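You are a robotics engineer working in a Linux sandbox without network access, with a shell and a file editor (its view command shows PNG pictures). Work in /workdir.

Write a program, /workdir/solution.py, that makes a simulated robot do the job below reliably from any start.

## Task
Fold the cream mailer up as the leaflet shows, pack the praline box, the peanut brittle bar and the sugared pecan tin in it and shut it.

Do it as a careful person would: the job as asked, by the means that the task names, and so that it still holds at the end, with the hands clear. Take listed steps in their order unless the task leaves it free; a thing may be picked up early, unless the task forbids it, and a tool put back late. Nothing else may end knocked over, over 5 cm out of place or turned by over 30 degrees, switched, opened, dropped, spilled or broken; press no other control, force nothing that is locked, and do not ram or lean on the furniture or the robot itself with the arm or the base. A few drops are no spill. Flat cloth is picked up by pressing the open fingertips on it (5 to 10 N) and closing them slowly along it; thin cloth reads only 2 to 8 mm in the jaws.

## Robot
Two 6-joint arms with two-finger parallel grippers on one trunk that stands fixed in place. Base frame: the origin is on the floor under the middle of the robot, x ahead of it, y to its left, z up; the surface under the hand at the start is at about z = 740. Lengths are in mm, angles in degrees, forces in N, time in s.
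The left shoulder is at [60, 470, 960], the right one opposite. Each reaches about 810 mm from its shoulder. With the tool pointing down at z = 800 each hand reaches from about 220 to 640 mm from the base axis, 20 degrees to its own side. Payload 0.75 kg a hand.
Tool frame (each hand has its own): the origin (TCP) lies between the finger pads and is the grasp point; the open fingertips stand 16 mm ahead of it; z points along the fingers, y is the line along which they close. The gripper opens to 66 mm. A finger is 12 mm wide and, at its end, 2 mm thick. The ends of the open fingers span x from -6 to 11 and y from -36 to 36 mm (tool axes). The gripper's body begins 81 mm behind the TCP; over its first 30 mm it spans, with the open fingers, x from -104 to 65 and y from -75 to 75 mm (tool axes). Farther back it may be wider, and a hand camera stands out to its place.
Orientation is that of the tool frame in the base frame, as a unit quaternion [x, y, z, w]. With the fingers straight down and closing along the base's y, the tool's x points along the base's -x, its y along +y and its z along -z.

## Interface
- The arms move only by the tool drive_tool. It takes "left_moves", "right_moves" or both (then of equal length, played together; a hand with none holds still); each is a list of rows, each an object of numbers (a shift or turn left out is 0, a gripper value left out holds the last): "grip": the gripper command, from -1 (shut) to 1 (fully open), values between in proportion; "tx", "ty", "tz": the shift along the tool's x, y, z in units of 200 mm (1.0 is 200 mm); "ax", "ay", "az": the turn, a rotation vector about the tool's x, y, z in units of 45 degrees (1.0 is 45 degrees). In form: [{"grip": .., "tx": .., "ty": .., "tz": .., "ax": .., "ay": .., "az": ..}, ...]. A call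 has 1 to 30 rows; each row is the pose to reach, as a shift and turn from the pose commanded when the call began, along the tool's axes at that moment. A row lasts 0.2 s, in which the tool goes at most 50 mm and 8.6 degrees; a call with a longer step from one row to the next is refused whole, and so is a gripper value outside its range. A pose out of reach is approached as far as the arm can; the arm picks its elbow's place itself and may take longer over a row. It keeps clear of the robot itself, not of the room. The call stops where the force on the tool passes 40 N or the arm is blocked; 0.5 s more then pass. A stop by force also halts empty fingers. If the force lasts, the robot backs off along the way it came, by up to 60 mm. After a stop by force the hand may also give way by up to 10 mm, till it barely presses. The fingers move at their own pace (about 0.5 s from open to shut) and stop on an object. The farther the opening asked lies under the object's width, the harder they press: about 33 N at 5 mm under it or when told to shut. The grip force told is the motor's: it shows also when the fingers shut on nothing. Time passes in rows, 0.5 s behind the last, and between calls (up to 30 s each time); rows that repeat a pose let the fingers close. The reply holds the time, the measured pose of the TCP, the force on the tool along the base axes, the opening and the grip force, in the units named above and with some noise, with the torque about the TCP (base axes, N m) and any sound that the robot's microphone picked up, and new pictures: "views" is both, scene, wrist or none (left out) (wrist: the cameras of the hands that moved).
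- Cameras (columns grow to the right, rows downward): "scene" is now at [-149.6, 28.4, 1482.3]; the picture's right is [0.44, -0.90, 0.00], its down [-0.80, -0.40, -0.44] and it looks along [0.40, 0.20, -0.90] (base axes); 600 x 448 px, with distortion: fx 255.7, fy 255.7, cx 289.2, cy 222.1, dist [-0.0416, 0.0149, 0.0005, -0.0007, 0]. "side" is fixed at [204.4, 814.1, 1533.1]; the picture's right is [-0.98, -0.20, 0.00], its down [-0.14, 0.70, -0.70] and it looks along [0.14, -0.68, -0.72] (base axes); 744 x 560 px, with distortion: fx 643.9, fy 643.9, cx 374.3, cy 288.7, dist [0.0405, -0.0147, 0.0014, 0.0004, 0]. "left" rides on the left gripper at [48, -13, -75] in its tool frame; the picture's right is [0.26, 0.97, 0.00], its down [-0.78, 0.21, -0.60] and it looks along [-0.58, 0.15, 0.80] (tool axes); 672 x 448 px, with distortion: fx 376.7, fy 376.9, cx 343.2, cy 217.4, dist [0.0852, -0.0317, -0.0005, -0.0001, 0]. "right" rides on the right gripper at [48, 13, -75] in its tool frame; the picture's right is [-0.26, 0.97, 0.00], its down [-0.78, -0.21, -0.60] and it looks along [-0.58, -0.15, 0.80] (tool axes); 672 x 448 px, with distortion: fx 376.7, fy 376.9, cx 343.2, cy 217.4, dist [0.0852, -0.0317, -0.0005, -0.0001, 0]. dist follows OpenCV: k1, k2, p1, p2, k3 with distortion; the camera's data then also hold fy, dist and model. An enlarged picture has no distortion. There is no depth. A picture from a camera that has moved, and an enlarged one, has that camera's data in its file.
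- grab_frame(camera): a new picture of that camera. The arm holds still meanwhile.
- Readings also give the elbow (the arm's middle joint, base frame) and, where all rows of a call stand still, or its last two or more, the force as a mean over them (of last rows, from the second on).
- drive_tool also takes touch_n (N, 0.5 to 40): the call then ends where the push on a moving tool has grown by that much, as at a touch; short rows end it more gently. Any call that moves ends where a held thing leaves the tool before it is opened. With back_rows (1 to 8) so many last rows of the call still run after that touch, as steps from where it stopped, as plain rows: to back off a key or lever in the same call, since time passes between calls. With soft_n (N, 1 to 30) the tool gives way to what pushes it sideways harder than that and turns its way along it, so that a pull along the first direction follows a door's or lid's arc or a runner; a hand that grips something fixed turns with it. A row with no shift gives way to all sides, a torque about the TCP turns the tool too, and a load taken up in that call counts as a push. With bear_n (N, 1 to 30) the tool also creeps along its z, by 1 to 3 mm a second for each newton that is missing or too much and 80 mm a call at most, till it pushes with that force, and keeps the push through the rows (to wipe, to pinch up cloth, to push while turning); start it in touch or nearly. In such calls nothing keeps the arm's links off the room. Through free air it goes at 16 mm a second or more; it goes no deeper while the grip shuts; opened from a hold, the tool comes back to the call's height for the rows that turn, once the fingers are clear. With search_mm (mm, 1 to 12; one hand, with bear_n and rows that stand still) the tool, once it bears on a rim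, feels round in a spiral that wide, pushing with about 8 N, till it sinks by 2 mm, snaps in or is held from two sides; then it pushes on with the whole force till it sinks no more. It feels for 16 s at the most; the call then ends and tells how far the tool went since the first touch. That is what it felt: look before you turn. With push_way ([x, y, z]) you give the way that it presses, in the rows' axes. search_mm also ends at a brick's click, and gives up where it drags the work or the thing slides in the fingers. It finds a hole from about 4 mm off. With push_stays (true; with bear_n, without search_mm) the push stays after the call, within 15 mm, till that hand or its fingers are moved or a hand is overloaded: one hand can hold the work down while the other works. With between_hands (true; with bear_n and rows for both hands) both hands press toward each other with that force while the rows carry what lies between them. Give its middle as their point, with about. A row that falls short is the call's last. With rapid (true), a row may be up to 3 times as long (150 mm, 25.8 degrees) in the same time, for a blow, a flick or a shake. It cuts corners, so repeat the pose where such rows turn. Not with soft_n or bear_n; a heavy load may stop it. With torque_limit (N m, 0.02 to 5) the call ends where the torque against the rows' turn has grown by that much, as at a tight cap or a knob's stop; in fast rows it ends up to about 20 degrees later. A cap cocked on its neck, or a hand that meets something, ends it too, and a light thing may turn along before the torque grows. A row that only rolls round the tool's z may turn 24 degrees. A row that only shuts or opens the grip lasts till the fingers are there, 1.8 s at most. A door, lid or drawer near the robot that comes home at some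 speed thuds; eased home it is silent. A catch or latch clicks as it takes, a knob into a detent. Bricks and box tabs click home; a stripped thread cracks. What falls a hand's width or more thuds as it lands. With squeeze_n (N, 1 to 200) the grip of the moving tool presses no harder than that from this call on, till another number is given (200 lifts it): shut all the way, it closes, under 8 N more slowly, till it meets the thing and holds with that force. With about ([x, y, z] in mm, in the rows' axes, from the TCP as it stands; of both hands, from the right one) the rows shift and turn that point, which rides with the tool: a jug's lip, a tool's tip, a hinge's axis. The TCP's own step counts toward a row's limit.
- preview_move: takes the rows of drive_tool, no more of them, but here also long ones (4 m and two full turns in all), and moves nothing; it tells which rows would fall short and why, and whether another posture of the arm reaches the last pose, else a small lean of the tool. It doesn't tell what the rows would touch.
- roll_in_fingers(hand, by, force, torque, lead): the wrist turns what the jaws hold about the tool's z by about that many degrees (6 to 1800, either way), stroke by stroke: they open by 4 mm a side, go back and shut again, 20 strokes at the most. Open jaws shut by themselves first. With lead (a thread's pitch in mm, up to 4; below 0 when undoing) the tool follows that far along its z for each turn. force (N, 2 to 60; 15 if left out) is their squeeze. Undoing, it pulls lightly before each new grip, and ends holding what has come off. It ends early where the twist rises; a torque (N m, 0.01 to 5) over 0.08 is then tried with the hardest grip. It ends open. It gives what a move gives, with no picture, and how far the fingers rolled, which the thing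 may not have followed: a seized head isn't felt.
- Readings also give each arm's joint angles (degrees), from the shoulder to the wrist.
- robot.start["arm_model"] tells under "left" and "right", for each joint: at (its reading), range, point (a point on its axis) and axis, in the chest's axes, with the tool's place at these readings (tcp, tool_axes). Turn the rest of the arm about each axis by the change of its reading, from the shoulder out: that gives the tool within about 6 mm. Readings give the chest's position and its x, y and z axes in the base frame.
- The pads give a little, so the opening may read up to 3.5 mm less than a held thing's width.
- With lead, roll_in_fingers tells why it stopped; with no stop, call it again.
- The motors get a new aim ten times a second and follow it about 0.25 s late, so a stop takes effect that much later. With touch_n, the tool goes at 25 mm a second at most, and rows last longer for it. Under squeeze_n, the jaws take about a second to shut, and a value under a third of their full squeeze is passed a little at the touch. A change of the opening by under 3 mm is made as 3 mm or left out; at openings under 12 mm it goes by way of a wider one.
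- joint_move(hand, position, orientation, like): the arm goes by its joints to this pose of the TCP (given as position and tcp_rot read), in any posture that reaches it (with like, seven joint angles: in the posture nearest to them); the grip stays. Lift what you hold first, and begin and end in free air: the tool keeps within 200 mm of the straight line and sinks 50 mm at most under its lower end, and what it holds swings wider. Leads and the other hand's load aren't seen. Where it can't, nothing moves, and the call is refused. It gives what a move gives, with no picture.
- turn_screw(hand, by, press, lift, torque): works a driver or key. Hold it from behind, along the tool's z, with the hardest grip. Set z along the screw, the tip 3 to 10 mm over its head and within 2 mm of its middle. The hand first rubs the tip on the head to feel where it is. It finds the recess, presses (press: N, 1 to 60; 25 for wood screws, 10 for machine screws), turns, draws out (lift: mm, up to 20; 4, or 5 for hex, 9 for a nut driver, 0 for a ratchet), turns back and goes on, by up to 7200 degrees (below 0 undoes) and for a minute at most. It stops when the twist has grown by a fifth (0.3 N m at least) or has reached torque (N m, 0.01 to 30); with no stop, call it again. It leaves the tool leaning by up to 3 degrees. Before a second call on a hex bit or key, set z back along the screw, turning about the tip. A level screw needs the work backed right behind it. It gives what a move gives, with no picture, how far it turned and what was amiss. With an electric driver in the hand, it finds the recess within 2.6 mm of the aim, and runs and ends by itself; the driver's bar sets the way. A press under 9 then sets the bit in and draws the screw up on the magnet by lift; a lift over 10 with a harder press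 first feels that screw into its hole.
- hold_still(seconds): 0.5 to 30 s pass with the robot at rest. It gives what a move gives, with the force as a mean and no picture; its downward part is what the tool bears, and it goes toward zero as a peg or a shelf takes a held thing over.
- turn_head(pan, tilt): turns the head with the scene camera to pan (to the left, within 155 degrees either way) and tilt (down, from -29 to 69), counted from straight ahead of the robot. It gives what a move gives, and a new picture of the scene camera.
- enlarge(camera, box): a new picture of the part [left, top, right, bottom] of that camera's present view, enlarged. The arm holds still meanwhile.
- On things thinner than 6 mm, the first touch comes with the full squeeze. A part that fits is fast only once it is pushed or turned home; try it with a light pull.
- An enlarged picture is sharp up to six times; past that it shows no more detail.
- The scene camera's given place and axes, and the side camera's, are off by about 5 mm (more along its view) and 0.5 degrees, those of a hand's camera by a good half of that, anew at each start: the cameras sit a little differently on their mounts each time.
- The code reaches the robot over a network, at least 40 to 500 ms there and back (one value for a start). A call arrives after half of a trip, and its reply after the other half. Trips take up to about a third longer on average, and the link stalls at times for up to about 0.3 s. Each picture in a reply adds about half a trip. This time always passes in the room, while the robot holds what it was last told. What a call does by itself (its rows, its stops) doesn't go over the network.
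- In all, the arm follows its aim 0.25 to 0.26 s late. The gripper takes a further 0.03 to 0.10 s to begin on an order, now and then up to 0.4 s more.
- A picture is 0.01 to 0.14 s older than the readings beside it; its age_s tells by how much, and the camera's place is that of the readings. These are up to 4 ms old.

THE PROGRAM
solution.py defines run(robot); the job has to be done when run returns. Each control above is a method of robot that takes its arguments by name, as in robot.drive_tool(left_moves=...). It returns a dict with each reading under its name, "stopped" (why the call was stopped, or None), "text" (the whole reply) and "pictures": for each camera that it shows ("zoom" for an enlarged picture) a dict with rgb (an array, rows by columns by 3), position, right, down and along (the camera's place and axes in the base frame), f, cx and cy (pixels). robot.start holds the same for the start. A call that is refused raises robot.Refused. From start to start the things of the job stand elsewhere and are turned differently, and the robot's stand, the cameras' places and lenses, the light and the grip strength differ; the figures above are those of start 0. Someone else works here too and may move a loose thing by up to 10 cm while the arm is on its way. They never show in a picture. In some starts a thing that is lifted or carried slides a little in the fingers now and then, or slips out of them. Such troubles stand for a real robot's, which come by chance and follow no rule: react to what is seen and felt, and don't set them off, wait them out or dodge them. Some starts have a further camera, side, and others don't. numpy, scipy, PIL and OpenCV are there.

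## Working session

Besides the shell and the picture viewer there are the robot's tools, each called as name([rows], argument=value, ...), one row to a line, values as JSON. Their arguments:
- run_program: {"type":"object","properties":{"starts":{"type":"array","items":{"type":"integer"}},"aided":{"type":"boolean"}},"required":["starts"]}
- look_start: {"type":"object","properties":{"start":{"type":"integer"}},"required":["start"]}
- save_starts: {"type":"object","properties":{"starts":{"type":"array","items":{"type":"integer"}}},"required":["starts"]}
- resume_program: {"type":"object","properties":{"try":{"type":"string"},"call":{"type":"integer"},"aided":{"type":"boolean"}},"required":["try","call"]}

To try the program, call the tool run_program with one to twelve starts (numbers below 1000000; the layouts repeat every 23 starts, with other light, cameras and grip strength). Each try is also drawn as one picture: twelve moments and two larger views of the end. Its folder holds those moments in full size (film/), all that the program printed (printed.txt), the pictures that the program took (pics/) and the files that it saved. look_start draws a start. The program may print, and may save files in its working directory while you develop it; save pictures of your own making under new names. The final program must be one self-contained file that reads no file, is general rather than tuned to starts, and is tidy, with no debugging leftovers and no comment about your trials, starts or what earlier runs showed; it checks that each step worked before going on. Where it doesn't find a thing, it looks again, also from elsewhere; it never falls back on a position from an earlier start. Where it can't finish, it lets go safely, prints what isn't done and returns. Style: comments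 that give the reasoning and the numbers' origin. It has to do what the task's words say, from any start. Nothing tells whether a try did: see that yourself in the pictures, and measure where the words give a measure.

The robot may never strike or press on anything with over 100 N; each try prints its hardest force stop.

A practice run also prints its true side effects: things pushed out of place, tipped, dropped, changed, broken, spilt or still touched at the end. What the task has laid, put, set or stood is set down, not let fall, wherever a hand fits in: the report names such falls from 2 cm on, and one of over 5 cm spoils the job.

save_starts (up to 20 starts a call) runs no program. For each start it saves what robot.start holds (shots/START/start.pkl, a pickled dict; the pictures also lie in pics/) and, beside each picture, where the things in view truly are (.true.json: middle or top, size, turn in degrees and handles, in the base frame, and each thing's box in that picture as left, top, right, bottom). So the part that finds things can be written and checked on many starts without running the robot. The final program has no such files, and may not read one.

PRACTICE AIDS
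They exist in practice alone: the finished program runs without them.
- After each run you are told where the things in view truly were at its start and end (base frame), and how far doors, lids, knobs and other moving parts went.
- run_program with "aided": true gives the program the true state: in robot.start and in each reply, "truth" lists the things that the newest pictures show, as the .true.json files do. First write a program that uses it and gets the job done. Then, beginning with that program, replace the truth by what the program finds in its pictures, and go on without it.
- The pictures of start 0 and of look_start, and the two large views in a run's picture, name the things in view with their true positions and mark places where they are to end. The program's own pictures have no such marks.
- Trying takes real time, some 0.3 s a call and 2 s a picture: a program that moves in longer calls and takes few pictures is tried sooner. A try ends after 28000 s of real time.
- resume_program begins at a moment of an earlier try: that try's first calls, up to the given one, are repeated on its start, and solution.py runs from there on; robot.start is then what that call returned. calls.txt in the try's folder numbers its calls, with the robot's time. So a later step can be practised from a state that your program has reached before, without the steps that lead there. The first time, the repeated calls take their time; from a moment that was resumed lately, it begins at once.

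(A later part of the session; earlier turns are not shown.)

```bash
cd /workdir; ls; wc -l src/*.py; cat mk.sh; cat src/a_motion.py src/b_mailer.py
```

```text
__pycache__
dry.py
exp
mk.sh
old
pics
runs
sheet.py
shots
solution.py
src
start0
tmp
  304 src/a_motion.py
   80 src/b_mailer.py
  327 src/c_vision.py
   47 src/chk.py
  134 src/d_eyes.py
   96 src/dev0.py
  292 src/e_place.py
  296 src/f_fold.py
  161 src/g_shut.py
   86 src/h_run.py
  116 src/z_dev.py
 1939 total
#!/bin/bash
# mk.sh final | mk.sh 'python lines for the dev build'
cd /workdir; cat src/[a-h]_*.py > tmp/v.py
if [ "$1" = final ]; then cp tmp/v.py solution.py; else (cat tmp/v.py src/z_dev.py; echo "RESUME=None"; echo "$1") > solution.py; fi
python -m py_compile solution.py
import re

import cv2
import numpy as np
from scipy.ndimage import map_coordinates
from scipy.optimize import least_squares
from scipy.spatial.transform import Rotation

HANDS = ("left", "right")
# +1 for the right arm; also the side of the mailer (its x) that the hand works on.
SIDE = {"left": -1, "right": 1}
OTHER = {"left": "right", "right": "left"}
X, Y, Z = np.eye(3)


class Trouble(Exception):
    """A step did not work out."""


# ------------------------------------------------------------------ geometry

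def unit(v):
    v = np.asarray(v, float)
    return v / np.linalg.norm(v)


def sin(a):
    return np.sin(np.radians(a))


def cos(a):
    return np.cos(np.radians(a))


def wrap(a, period=360):
    return (a + period / 2) % period - period / 2


def bearing(v):
    return np.degrees(np.arctan2(v[1], v[0]))


def rot(v):
    return cv2.Rodrigues(np.radians(np.asarray(v, float)))[0]


def rotvec(R):
    return Rotation.from_matrix(R).as_rotvec(degrees=True)


def rot_z(a):
    c, s = cos(a), sin(a)
    return np.array([[c, -s, 0], [s, c, 0], [0, 0, 1]])


def rot_y(a):
    c, s = cos(a), sin(a)
    return np.array([[c, 0, s], [0, 1, 0], [-s, 0, c]])


def axes(z, y, camera=None):
    """The tool's axes with the fingers along z, closing as nearly along y as they can.

    Of the two ways to do so, that with the hand camera toward `camera` is taken.
    """
    z = unit(z)
    y = unit(y - z * np.dot(y, z))
    if camera is not None and np.cross(y, z) @ camera < 0:
        y = -y
    return np.c_[np.cross(y, z), y, z]


# ------------------------------------------------------------------ the arms

TIP = np.array([4.0, 0.0, 15.0])        # middle of the fingertips' ends, from the TCP
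UPPER_ARM = np.array([59.55, 0.0, 300.0])   # links as arm_model gives them
FOREARM = 300.0
HAND = TIP + [0, 0, 199.74]
JOINT_LOW = np.array([-170, -100, 22, -174, 8, -172])
JOINT_HIGH = np.array([170, 69.3, 172, 174, 123, 172])
# Degrees by which each joint gives way to 1 N m of push and of the arm's own weight,
# from readings against commands.
GIVE = np.array([0.38, 0.22, 0.25, 0.9, 0.45, 2.3])
SAG = np.array([0.25, 0.15, 0.165, 0.9, 0.55, 0.5])


def shoulder(hand):
    return np.array([60.0, -470.0 * SIDE[hand], 960.0])


def chain(hand, q):
    """Fingertip point, tool axes, and a point on and the direction of each joint's axis."""
    m = SIDE[hand]
    waist = rot_z(m * q[0])
    fore = waist @ rot_y(q[1] + q[2])
    rolled = fore @ rot_z(m * q[3])
    R = rolled @ rot_y(q[4]) @ rot_z(m * q[5])
    root = shoulder(hand)
    elbow = root + waist @ rot_y(q[1]) @ UPPER_ARM
    wrist = elbow + FOREARM * fore[:, 2]
    points = np.array([root, root, elbow, wrist, wrist, wrist])
    ways = np.array([m * Z, waist[:, 1], waist[:, 1], m * fore[:, 2], rolled[:, 1], m * R[:, 2]])
    return wrist + R @ HAND, R, points, ways


def forward(hand, q):
    return chain(hand, q)[:2]


def inverse(hand, p, R):
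    """Joint angles for a fingertip pose, elbow up and wrist bent forward."""
    m = SIDE[hand]
    w = p - R @ HAND - shoulder(hand)
    upper = np.linalg.norm(UPPER_ARM)
    crank = np.arctan2(UPPER_ARM[0], UPPER_ARM[2])
    bend = np.arccos(np.clip((w @ w - upper ** 2 - FOREARM ** 2) / (2 * upper * FOREARM), -1, 1))
    lean = (np.arctan2(np.hypot(w[0], w[1]), w[2])
            - np.arctan2(FOREARM * np.sin(bend), upper + FOREARM * np.cos(bend)))
    yaw = np.arctan2(w[1], w[0])
    W = (rot_z(np.degrees(yaw)) @ rot_y(np.degrees(lean + bend))).T @ R
    return np.degrees([m * yaw, lean - crank, bend + crank, m * np.arctan2(W[1, 2], W[0, 2]),
                       np.arccos(np.clip(W[2, 2], -1, 1)), m * np.arctan2(W[2, 1], -W[2, 0])])


def joint_room(q):
    """Degrees left to the nearest joint limit (a stretched elbow is one); below 0 out of reach."""
    return min((q - JOINT_LOW).min(), (JOINT_HIGH - q).min())


def joint_loads(hand, q, push):
    """Torques (N m) of the arm's weight, and those needed to push with the fingertips."""
    p, R, points, ways = chain(hand, q)
    root, elbow, wrist = points[1:4]
    weight = np.zeros(6)
    # Masses (kg) and their places are fitted to the sag that the readings show.
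    for joints, mass, at in ((2, 0.8, root + 0.62 * (elbow - root)),
                             (3, 0.9, elbow + 0.63 * (wrist - elbow)),
                             (6, 0.75, wrist + R @ [-15, 0, 70])):
        weight[:joints] += (np.cross(at - points, -9.81e-3 * mass * Z) * ways).sum(1)[:joints]
    return weight, (np.cross(p - points, push) * ways).sum(1) / 1000


class Way:
    """A point on a hand's way. What is left out stays as it was, but for push (N), which ends.

    step is the length of a row; on a loose way the hand's roll may lag where its joint ends.
    """

    def __init__(self, p=None, R=None, width=None, push=(0, 0, 0), step=24, loose=False):
        self.loose = loose
        self.p = None if p is None else np.array(p, float)
        self.R, self.width, self.step = R, width, step
        self.push = np.array(push, float)


class Arm:
    """Turns true fingertip poses into the commands that bring the soft arm there."""

    def __init__(self, hand, reading):
        self.hand = hand
        self.zero = np.zeros(6)             # true joint angles minus those read
        self.shift = np.zeros(3)            # what is then still missing to the true fingertips
        self.width = reading[hand + "_width"]
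        self.restart(*self.read(reading))

    def read(self, reading):
        R = Rotation.from_quat(reading[self.hand + "_tcp_rot"]).as_matrix()
        return reading[self.hand + "_position"] + R @ TIP, R

    def true(self, reading):
        return self.pose(inverse(self.hand, *self.read(reading)))

    def pose(self, q):
        p, R = forward(self.hand, q + self.zero)
        return p + self.shift, R

    def joints(self, p, R, like=None, loose=False):
        """With `like`, the last joint stays on that posture's side of its stop, and short of it."""
        q = inverse(self.hand, p - self.shift, R) - self.zero
        roll = wrap(q[5]) if like is None else like[5] + wrap(q[5] - like[5])
        q[5] = np.clip(roll, JOINT_LOW[5] + 0.5, JOINT_HIGH[5] - 0.5)
        if abs(q[5] - roll) > 16 and not loose:
            q[5] = roll
        return q

    def restart(self, p, R):
        self.sent = (p, R)
        self.q = inverse(self.hand, p, R)
        self.lead = np.zeros(6)
        self.push = np.zeros(3)

    @property
    def aim(self):
        return self.pose(self.q)

    def command(self, q, lead, push):
        """The pose to ask for: ahead by the sag, by the friction and by what the push needs."""
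        weight, pushing = joint_loads(self.hand, q, push)
        friction = np.array([0.27, 0.25, 0.3, 0.1, 0.06, 0.3]) + [0, 0.06, 0.07, 0, 0, 0] * abs(weight)
        return forward(self.hand, q + GIVE * pushing - SAG * weight + friction * lead)

    def plan(self, ways):
        """One state for each row: joints, friction lead, push, opening and the pose to ask for."""
        (p, R), q, lead, push, width = self.aim, self.q, self.lead, self.push, self.width
        rows = []
        for way in ways:
            shift = np.zeros(3) if way.p is None else way.p - p
            turn = np.zeros(3) if way.R is None else rotvec(R.T @ way.R)
            width = width if way.width is None else way.width
            n = int(max(np.linalg.norm(shift) / way.step, np.linalg.norm(turn) / 5.5,
                        np.linalg.norm(way.push - push) / 6) - 1e-3) + 1
            times = np.arange(1, n + 1.0)
            if np.linalg.norm(shift) > 13 * n:
                # From speed the soft joints overshoot by millimetres and stick there: ease off.
                times = np.r_[times[:-1], n - 0.4, n - 0.12, n]
            for t in times / n:
                new = self.joints(p + t * shift, R @ rot(t * turn), q, way.loose)
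                if joint_room(new) < min(0, joint_room(q)) or abs(new - q).max() > 45:
                    raise Trouble(f"the {self.hand} arm does not reach {np.round(p + t * shift)}, joints {np.round(new)}")
                now = push + t * (way.push - push)
                # A joint that turns back by 0.2 degrees is led through its friction band;
                # at rest against something the friction fades.
                resting = way.p is None and way.R is None and now.any()
                lead, q = np.clip(lead + (new - q) / 0.1, -1, 1) * (not resting), new
                last, new = rows[-1][4] if rows else self.sent, self.command(q, lead, now)
                swing = rotvec(last[1].T @ new[1])
                parts = int(max(np.linalg.norm(new[0] - last[0]) / 45, np.linalg.norm(swing) / 8)) + 1
                for u in np.arange(1, parts + 1) / parts:      # keeps within a row's limits
                    rows.append((q, lead, now, width, (last[0] + u * (new[0] - last[0]), last[1] @ rot(u * swing))))
            p, R, push = p + shift, R @ rot(turn), way.push
        return rows

    def reaches(self, *ways):
        try:
            return bool(self.plan(ways))
        except Trouble:
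            return False

    def as_row(self, state):
        (p0, R0), (p, R) = self.sent, state[4]
        shift = R0.T @ (p - R @ TIP - p0 + R0 @ TIP) / 200
        values = [*shift, *rotvec(R0.T @ R) / 45, np.clip(state[3] / 33 - 1, -1, 1)]
        return dict(zip(("tx", "ty", "tz", "ax", "ay", "az", "grip"), map(float, values)))


class Rig:
    """Both arms and the newest reading."""

    def __init__(self, robot):
        self.robot = robot
        self.reading = robot.start
        self.arm = {hand: Arm(hand, robot.start) for hand in HANDS}

    def call(self, name, **arguments):
        try:
            reply = getattr(self.robot, name)(**arguments)
        except self.robot.Refused as why:
            raise Trouble(f"{name} was refused: {why}")
        # A reply that is only a picture has no readings; the last ones then stand.
        self.reading = {**self.reading, **reply}
        return self.reading

    def where(self, hand):
        return self.arm[hand].true(self.reading)

    def jump(self, hand, p, R, like=None):
        """By the joints, through free air. It also makes the commanded pose known again."""
        arm = self.arm[hand]
        q = arm.joints(np.asarray(p, float), R, like, True)
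        lead = np.clip((q - inverse(hand, *arm.read(self.reading))) / 0.5, -1, 1)
        p, R = arm.command(q, lead, np.zeros(3))
        stop = self.call("joint_move", hand=hand, position=(p - R @ TIP).tolist(),
                         orientation=Rotation.from_matrix(R).as_quat().tolist(),
                         like=np.insert(q, 2, 0).tolist())["stopped"]
        if stop:
            arm.restart(*arm.read(self.reading))
            raise Trouble("the arm was stopped: " + stop)
        arm.q, arm.lead, arm.push, arm.sent = q, lead, np.zeros(3), (p, R)

    def move(self, hand, *ways, **options):
        self.move_both({hand: ways}, **options)

    def move_both(self, ways, **options):
        plans = {hand: self.arm[hand].plan(way) for hand, way in ways.items()}
        count = max(map(len, plans.values()))
        first = 0
        while first < count:
            parts = {hand: [plan[min(i, len(plan) - 1)] for i in range(first, min(count, first + 30))]
                     for hand, plan in plans.items()}
            rows = {hand + "_moves": [self.arm[hand].as_row(state) for state in part] for hand, part in parts.items()}
            # A row that falls short would end the call without a word.
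            verdict = self.robot.preview_move(**rows)["text"]
            if "fall short" in verdict:
                raise Trouble(verdict)
            stop = self.call("drive_tool", **rows, **options)["stopped"]
            for hand, part in parts.items():
                arm = self.arm[hand]
                arm.q, arm.lead, arm.push, arm.width, arm.sent = part[-1]
                if stop:
                    arm.restart(*arm.read(self.reading))
            if stop and "left the tool" not in stop:
                raise Trouble("the arm was stopped: " + stop)
            # Card that yields between the fingers is reported as lost; the way then goes on.
            first += max(int(re.search(r"row (\d+)", stop)[1]) - 1, 0) if stop else 30


# ------------------------------------------------------------------ the mailer
# Its frame: the middle of the floor panel's underside; x along the long side, y toward the
# lid, z up. All outlines are measured from pictures of the flat blank.

CARD = 3.0


def mirrored(half):
    return half + [(-x, y) for x, y in half[::-1]]


def make_panels():
    """name: (parent, a point of the crease, its axis, outline when flat). Parents come first."""
    panels = {
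        "floor": (None, (0, 0), X, mirrored([(93.3, -44), (93.3, 44)])),
        "front": ("floor", (0, -44), -X, mirrored(
            [(0, -95.3), (5.5, -96.7), (9.7, -100.8), (11.2, -106.2), (89.8, -106.2), (89.8, -44)])),
        "back": ("floor", (0, 44), X, mirrored([(89.8, 44), (89.8, 107.3)])),
        "lid": ("back", (0, 107.3), X, mirrored([(82.1, 107.3), (82.1, 191.8)])),
        "tuck": ("lid", (0, 191.8), X, mirrored(
            [(76.8, 191.8), (76.9, 226), (75.4, 234.6), (70.5, 242), (63, 246.7), (54.5, 248.1)])),
    }
    ear = [(89.8, 47), (124.7, 47.2), (128.5, 51), (128.5, 88.7), (104, 103.3), (89.8, 104.4)]
    sides = {
        "outer": ("floor", 93.3, [(93.3, -44), (97, -45.1), (155.4, -45.1), (155.4, 45.1), (97, 45.1), (93.3, 44)]),
        "top": ("outer", 156.4, [(155.4, -40.8), (163.1, -40.8), (163.1, 40.8), (155.4, 40.8)]),
        "inner": ("top", 163.1, [(163.1, -40.8), (221.4, -37.7), (221.4, -10), (224, -8),
                                 (224, 8), (221.4, 10), (221.4, 37.7), (163.1, 40.8)]),
        "front ear": ("front", 89.8, [(x, -y) for x, y in ear]),
        "back ear": ("back", 89.8, ear),
        "wing": ("lid", 82.1, [(82.1, 109.8), (91, 111), (100, 114.2), (109, 119.5), (118, 126.8),
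                               (126.5, 135.6), (134.8, 146), (134.8, 165.9), (82.1, 184.6)]),
    }
    for hand, side in SIDE.items():
        for name, (parent, x, outline) in sides.items():
            parent = f"{hand} {parent}" if parent in sides else parent
            panels[f"{hand} {name}"] = (parent, (side * x, 0), -side * Y, [(side * u, v) for u, v in outline])
    return {name: (parent, np.array([*point, CARD / 2]), axis, np.array(outline, float))
            for name, (parent, point, axis, outline) in panels.items()}


PANELS = make_panels()
CREASES = list(PANELS)[1:]


class Mailer:
    """Where the mailer stands and how far each crease is folded (0 flat, 90 square)."""

    def __init__(self, origin, R, angles=None):
        self.origin, self.R = np.array(origin, float), R
        self.angles = {**dict.fromkeys(CREASES, 0.0), **(angles or {})}

    def folded(self, angles):
        return Mailer(self.origin, self.R, {**self.angles, **angles})

    def at(self, *p):
        return self.origin + self.R @ np.array(p, float)

    def local(self, p):
        return (p - self.origin) @ self.R

    @property
    def yaw(self):
        return np.degrees(np.arctan2(self.R[1, 0], self.R[0, 0]))

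    def frames(self):
        """For each panel (R, t): a point p of the flat blank now lies at R p + t."""
        frames = {"floor": (self.R, self.origin)}
        for name in CREASES:
            parent, point, axis, _ = PANELS[name]
            R, t = frames[parent]
            turned = R @ rot(axis * self.angles[name])
            frames[name] = (turned, t + R @ point - turned @ point)
        return frames

    def on(self, name, *p):
        R, t = self.frames()[name]
        return R @ np.array(p, float) + t
```

```bash
cd /workdir; cat src/c_vision.py
```

```text
# ------------------------------------------------------------------ pictures

TABLE = 740.0


class View:
    """A picture with its camera; `camera` (axes, place) replaces the one that was read."""

    def __init__(self, picture, camera=None):
        self.rgb = cv2.GaussianBlur(picture["rgb"].astype(np.float32), (0, 0), 0.8)
        self.size = np.array(self.rgb.shape[1::-1])
        self.f = np.array([picture["f"], picture.get("fy", picture["f"])])
        self.centre = np.array([picture["cx"], picture["cy"]]) - 0.5     # pixel centres at whole numbers
        self.dist = np.array(picture.get("dist", np.zeros(5)), float)
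        self.camera = camera or camera_of(picture)
        red, green, blue = cv2.split(self.rgb)
        # Card is the brightest thing in view, and wood differs from it most in blue.
        self.light = (green + 2 * blue) / 3
        self.light /= max(np.percentile(self.light, 99), 120)
        # The robot is dark and has no colour.
        dark = (red - blue < 0.3 * red + 3) & (abs(red - green) < 0.12 * red + 4) & (self.light < 0.4) | (red + green < 70)
        self.dark = cv2.morphologyEx(dark.astype(np.uint8), cv2.MORPH_OPEN, np.ones((4, 4)))

    def pixels(self, P, camera=None):
        R, origin = camera or self.camera
        c = (P - origin) @ R
        depth = np.maximum(c[..., 2], 1)
        x, y = np.clip(c[..., 0] / depth, -1.6, 1.6), np.clip(c[..., 1] / depth, -1.6, 1.6)
        k1, k2, p1, p2, _ = self.dist
        r = x * x + y * y
        k = 1 + r * (k1 + k2 * np.minimum(r, 1.5))
        return np.stack([x * k + 2 * p1 * x * y + p2 * (r + 2 * x * x),
                         y * k + 2 * p2 * x * y + p1 * (r + 2 * y * y)], -1) * self.f + self.centre

    def sample(self, image, uv, outside=0):
        uv = uv.astype(np.float32)
        return cv2.remap(image.astype(np.float32), uv[..., 0], uv[..., 1], cv2.INTER_LINEAR, borderValue=outside)


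def camera_of(picture):
    R = np.c_[picture["right"], picture["down"], picture["along"]]
    return Rotation.from_matrix(R).as_matrix(), np.array(picture["position"], float)


def nudged(camera, x):
    """The camera after a turn x[:3] and a shift x[3:6] in its own axes."""
    return camera[0] @ rot(x[:3]), camera[1] + camera[0] @ x[3:6]


class Plan:
    """A grid of square cells on a level plane; rows run along the base's x, columns along its y."""

    def __init__(self, low, high, cell, z=TABLE):
        self.low, self.cell = np.array(low[:2], float), cell
        x, y = np.meshgrid(np.arange(low[0], high[0], cell), np.arange(low[1], high[1], cell), indexing="ij")
        self.points = np.stack([x, y, np.full_like(x, z)], -1).astype(float)

    def seen(self, view, image):
        return view.sample(image, view.pixels(self.points))

    def filled(self, *polygons):
        mask = np.zeros(self.points.shape[:2], np.uint8)
        for polygon in polygons:
            cv2.fillPoly(mask, [np.int32(16 * (polygon[:, 1::-1] - self.low[::-1]) / self.cell)], 1, shift=4)
        return mask

    def match(self, score, shape, yaws, band):
        """Best place and yaw for shape(yaw): score high within it and low in a band round it."""
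        half = int(max(abs(np.vstack(shape(yaw))[:, :2]).max() for yaw in yaws) / self.cell + band / self.cell) + 1
        stamp = Plan(-half * self.cell * np.ones(2), (half + 0.5) * self.cell * np.ones(2), self.cell)
        score = cv2.copyMakeBorder(score, *[half] * 4, cv2.BORDER_CONSTANT)
        best = (-np.inf,)
        for yaw in yaws:
            inner = stamp.filled(*shape(yaw))
            outer = cv2.distanceTransform(1 - inner, cv2.DIST_L2, 3) * self.cell < band
            ring = outer - inner.astype(np.float32)
            fit = cv2.matchTemplate(score, np.float32(inner / inner.sum() - ring / ring.sum()) / 2, cv2.TM_CCORR)
            if fit.max() > best[0]:
                best = (fit.max(), self.points.reshape(-1, 3)[fit.argmax()], yaw)
        return best


def align(view, outline, spread, reaches, x=None):
    """Fits parameters, known to `spread`, so that a model's edges fall on the picture's.

    outline(x) gives the edges that show at x: a function from parameters to their pixels, their
    outward normals and the sign of their step in brightness (0 if unknown). Each edge point is
    drawn to the steps within `reach` pixels along its normal, the nearer the stronger.
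    Gives the parameters, their covariance and the number of edge points found and sought.
    """
    spread = np.array(spread, float)
    x = np.zeros(len(spread)) if x is None else np.array(x, float)
    for reach in reaches:
        pixels, normals, signs = outline(x)
        uv = pixels(x)
        if len(uv) < 4:
            return x, np.diag(spread ** 2), 0, 0
        J = np.stack([((pixels(x + d / 100) - uv) * normals).sum(1) * 100 for d in np.diag(spread)], 1)
        t = np.arange(-reach, reach + 0.1, 0.5)
        steps, clear = edge_steps(view, uv, normals, signs, t)
        change = np.zeros(len(x))
        for width in reach * np.array([0.5, 0.4, 0.3, 0.25, 0.25, 0.25]):
            pull = steps * np.exp(-0.5 * ((t - (J @ change)[:, None]) / width) ** 2)
            total = pull.sum(1) + 1e-9
            found = total / (total + 0.5)
            # Neighbouring points err alike, so each counts as if good to a few pixels only.
            weight = found / width ** 2
            knowledge = J.T @ (J * weight[:, None]) + np.eye(len(x))
            change = np.linalg.solve(knowledge, J.T @ (weight * (pull @ t) / total) - x / spread)
        x = x + change * spread
    return x, np.linalg.inv(knowledge) * np.outer(spread, spread), found.sum(), clear[:, len(t) // 2].sum()


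def edge_steps(view, uv, normals, signs, t):
    """How sharply brightness falls outward at the offsets t, and where the view of that is clear."""
    line = uv[:, None] + normals[:, None] * t[:, None]
    fall = view.sample(view.light, line - normals[:, None]) - view.sample(view.light, line + normals[:, None])
    clear = view.sample(cv2.erode(1 - view.dark, np.ones((9, 9)), borderValue=0), line) > 0.9
    # A card's edge against wood falls by over 0.1 in two pixels, grain and creases by under 0.04;
    # card against card shows only by its shading.
    step = np.where(signs[:, None], (fall * signs[:, None] - 0.03) / 0.1, (abs(fall) - 0.012) / 0.04)
    return np.maximum(step, 0) ** 2 * (clear | (signs[:, None] < 0)), clear


# ------------------------------------------------------------------ seeing the mailer

def make_rim():
    """Points along all panels' outlines: panel, place, outward way, and the crease they lie on."""
    rim = []
    for index, (name, (_, _, _, outline)) in enumerate(PANELS.items()):
        turning = np.sign(cv2.contourArea(np.float32(outline), True))
        for a, b in zip(outline, np.roll(outline, -1, 0)):
            length = np.linalg.norm(b - a)
            for u in (np.arange(round(length / 7)) + 0.5) / max(round(length / 7), 1):
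                p, out = a + u * (b - a), turning * np.array([b[1] - a[1], a[0] - b[0]]) / length
                beyond = panel_at(p + 0.6 * out)
                rim.append((index, *p, *out, -1 if beyond < 0 else max(index, beyond)))
    rim = np.array(rim)
    return rim[:, 0].astype(int), rim[:, 1:3], rim[:, 3:5], rim[:, 5].astype(int)


FLAT = Plan((-260, -140), (260, 280), 0.5)
PANEL_MAP = np.max([(i + 1) * FLAT.filled(panel[3]) for i, panel in enumerate(PANELS.values())], 0).astype(int) - 1


def panel_at(p):
    i = np.clip(np.round((p[..., :2] - FLAT.low) / FLAT.cell).astype(int), 0, np.array(PANEL_MAP.shape) - 1)
    return PANEL_MAP[i[..., 0], i[..., 1]]


RIM = make_rim()


def stacked(box):
    frames = box.frames()
    return np.array([frames[name][0] for name in PANELS]), np.array([frames[name][1] for name in PANELS])


def card_hit(R, t, eye, P):
    """How far in front of the points P the rays from the eye first meet card (-inf: not at all)."""
    start = np.einsum("ki,kij->kj", eye - t, R)[:, None]
    ray = np.einsum("ni,kij->knj", P - eye, R)
    share = (CARD / 2 - start[..., 2]) / np.where(abs(ray[..., 2]) < 1e-6, 1e-6, ray[..., 2])
    hit = (panel_at(np.clip(start + share[..., None] * ray, -999, 999)) == np.arange(len(R))[:, None]) & (share > 0)
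    return np.where(hit, 1 - share, -np.inf).max(0) * np.linalg.norm(P - eye, axis=1)


def mailer_outline(view, model):
    """For align(); model(x) gives the mailer and the camera."""

    def outline(x):
        box, camera = model(x)
        R, t = stacked(box)
        index, flat, out, crease = RIM
        A = R[index]
        P = np.einsum("nij,nj->ni", A, np.c_[flat, np.full(len(flat), CARD / 2)]) + t[index]
        outward = np.einsum("nij,nj->ni", A[:, :, :2], out)
        sight = P - camera[1]
        across = np.cross(np.cross(A[:, :, 2], outward), sight)
        across *= (np.sign((across * outward).sum(1)) / np.linalg.norm(across, axis=1))[:, None]
        # Of the card's two faces, the edge of that which sticks out farther is the outline.
        local = np.c_[flat, CARD * ((across * A[:, :, 2]).sum(1) > 0)]
        bent = abs(np.array([0, *box.angles.values(), 90]))[crease] > 25
        backed = card_hit(R, t, camera[1], P + 4 * across) > -np.inf
        uv = view.pixels(P, camera)
        keep = (bent & (card_hit(R, t, camera[1], P) < 5) & ((uv > -30) & (uv < view.size + 30)).all(1)
                & ~(backed & (P[:, 2] < TABLE + 4) & (crease < 0)))
        normals = view.pixels(P + np.cross(A[:, :, 2], outward), camera) - uv
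        normals = normals[:, ::-1] * [1, -1] / (np.linalg.norm(normals, axis=1)[:, None] + 1e-9)
        normals *= np.sign((normals * (view.pixels(P + across, camera) - uv)).sum(1))[:, None]
        index, local, normals, signs = index[keep], local[keep], normals[keep], 1 - backed[keep]

        def pixels(x):
            box, camera = model(x)
            R, t = stacked(box)
            # The last parameter is the blur by which a bright thing looks bigger.
            return view.pixels(np.einsum("nij,nj->ni", R[index], local) + t[index], camera) + x[-1] * signs[:, None] * normals

        return pixels, normals, signs

    return outline


def card_score(view):
    """Near 1 on card, near -1 on wood, 0 where the robot is in the way."""
    return np.clip((view.light - 0.72) / 0.1, -1, 1) * (1 - view.dark)


def find_blank(view):
    """The flat blank, wherever it lies, and the share of its outline that is seen there."""
    plan = Plan((150, -560), (760, 560), 4)
    shape = lambda yaw: [panel[3] @ rot_z(yaw)[:2, :2].T for panel in PANELS.values()]
    _, origin, yaw = plan.match(plan.seen(view, card_score(view)), shape, range(-180, 180, 3), 20)
    model = lambda x: (Mailer(origin + [x[0], x[1], 0], rot_z(yaw + x[2])), view.camera)
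    x, _, found, sought = align(view, mailer_outline(view, model), [8, 8, 4, 0.5], (12, 6, 4))
    return model(x)[0], found / max(sought, 100)


# ------------------------------------------------------------------ seeing the other things

ITEM_HEIGHT = 16.0
# Length, width, and the wrapper's range of hue and least saturation. The table's hue is 20 to 33.
ITEMS = {"praline box": (95, 50, (-85, 13), 0.1),
         "peanut brittle bar": (100, 40, (37, 66), 0.36),
         "sugared pecan tin": (53, 53, (72, 185), 0.14)}


def item_outline(name, yaw=0):
    length, width = ITEMS[name][:2]
    if length == width:
        a = np.arange(0, 360, 15)
        return np.c_[cos(a), sin(a)] * width / 2
    return np.array([[1, 1], [-1, 1], [-1, -1], [1, -1]]) * [length / 2, width / 2] @ rot_z(yaw)[:2, :2].T


def colour_score(view, hues, saturation):
    hue, strength, _ = cv2.split(cv2.cvtColor(view.rgb / 255, cv2.COLOR_RGB2HSV))
    within = np.ptp(hues) / 2 - abs(wrap(hue - np.mean(hues)))
    return np.clip(np.minimum(within / 3, (strength - saturation) / 0.05), -1, 1) * (1 - view.dark)


def find_item(view, name, low, high, z=TABLE):
    """Middle of the item's foot, its yaw, and how well it fits (1 at best); it stands at height z."""
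    score, middle = colour_score(view, *ITEMS[name][2:]), z + ITEM_HEIGHT / 2
    round_one = ITEMS[name][0] == ITEMS[name][1]
    plan = Plan(low, high, 3, middle)
    _, centre, yaw = plan.match(plan.seen(view, score), lambda yaw: [item_outline(name, yaw)],
                                [0] if round_one else range(0, 180, 10), 10)
    # Seen on the plane through its middle, the top and the foot are shifted opposite ways.
    sight = centre - view.camera[1]
    shift = sight[:2] / sight[2] * ITEM_HEIGHT / 2

    def shape(yaw):
        both = np.vstack([item_outline(name, yaw) + shift, item_outline(name, yaw) - shift])
        return [cv2.convexHull(np.float32(both))[:, 0]]

    plan = Plan(centre - 80, centre + 80, 1, middle)
    fit, centre, yaw = plan.match(plan.seen(view, score), shape, [0] if round_one else yaw + np.arange(-12, 13, 1.5), 6)
    return np.r_[centre[:2], z], yaw, fit


def hull_of(plan, mask):
    """The convex outline of the mask's biggest patch, in the base frame."""
    count, labels, stats, _ = cv2.connectedComponentsWithStats(mask)
    if count < 2:
        return None
    cells = np.argwhere(labels == 1 + stats[1:, cv2.CC_STAT_AREA].argmax())
    return cv2.convexHull(np.float32(cells * plan.cell + plan.low))[:, 0].astype(float)


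def depth_in(polygon, points):
    """How far inside a convex polygon each point lies; below 0 outside."""
    sides = np.roll(polygon, -1, 0) - polygon
    inward = sides[:, ::-1] * [-1, 1] / np.linalg.norm(sides, axis=1)[:, None]
    inward *= np.sign(cv2.contourArea(np.float32(polygon), True))
    return (np.asarray(points)[..., :2] @ inward.T - (polygon * inward).sum(1)).min(-1)


def blank_shape(box):
    return [box.origin[:2] + panel[3] @ box.R[:2, :2].T for panel in PANELS.values()]


def find_table(view, blank):
    """Outlines of the table top, as far as it is seen, and of the part that the leaflet hides."""
    plan = Plan((150, -700), (900, 700), 2)
    opened = lambda mask, size: cv2.morphologyEx(np.uint8(mask), cv2.MORPH_OPEN, np.ones((size, size)))
    on_blank = cv2.dilate(plan.filled(*blank_shape(blank)), np.ones((5, 5)))
    wood, red = plan.seen(view, colour_score(view, (8, 42), 0.15)) > 0, plan.seen(view, view.rgb[..., 0])
    wood &= (red > 0.55 * np.median(red[wood])) & (on_blank == 0)       # the table's front face is darker
    white = plan.seen(view, np.minimum(view.light - 0.6, -colour_score(view, (0, 360), 0.33))) > 0
    leaflet = cv2.morphologyEx(np.uint8(white & (on_blank == 0) & (plan.points[..., 0] > 500)), cv2.MORPH_CLOSE, np.ones((5, 5)))
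    table = hull_of(plan, opened(cv2.morphologyEx(np.uint8(wood), cv2.MORPH_CLOSE, np.ones((5, 5))), 9))
    return table, hull_of(plan, opened(leaflet, 4))


# ------------------------------------------------------------------ where the hands truly are

def finger_edges():
    """Points on the open fingers' outline as a hand camera sees it, and their ways (tool axes).

    The lines are fitted to the hand cameras' pictures; d is the distance behind the tip.
    """
    points, ways = [], []
    for s in (-1, 1):
        for d in range(2, 34, 2):
            points += [(-4.9 - 0.34 * d, s * (33 + 0.09 * d), -d), (5.1 + 0.21 * d, s * (33.6 + 0.43 * d), -d)]
            ways += [(0.34 * s, -0.09, s), (0.21 * s, 0.43, -s)]
        points += [(x, s * 33, 0) for x in np.linspace(-3.5, 3.5, 8)]
        ways += [(s, 0, 0)] * 8
    return np.array(points), np.array(ways)


def find_mount(view):
    """The hand camera's axes and place from the fingertips; view.camera holds their first guess."""
    points, ways = finger_edges()
    view.light = np.minimum(view.rgb[..., 0] / 180, 0.6)       # wood and card count alike here

    def outline(x):
        camera = nudged(view.camera, x)
        way = view.pixels(points + ways, camera) - view.pixels(points, camera)
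        normals = way[:, ::-1] * [1, -1] / np.linalg.norm(way, axis=1)[:, None]
        return lambda x: view.pixels(points, nudged(view.camera, x)), normals, -np.ones(len(points))

    x, _, found, _ = align(view, outline, [0.2, 0.2, 0.2, 2.5, 2.5, 4], (40, 24, 12, 6, 4))
    return nudged(view.camera, x), found / len(points)
```

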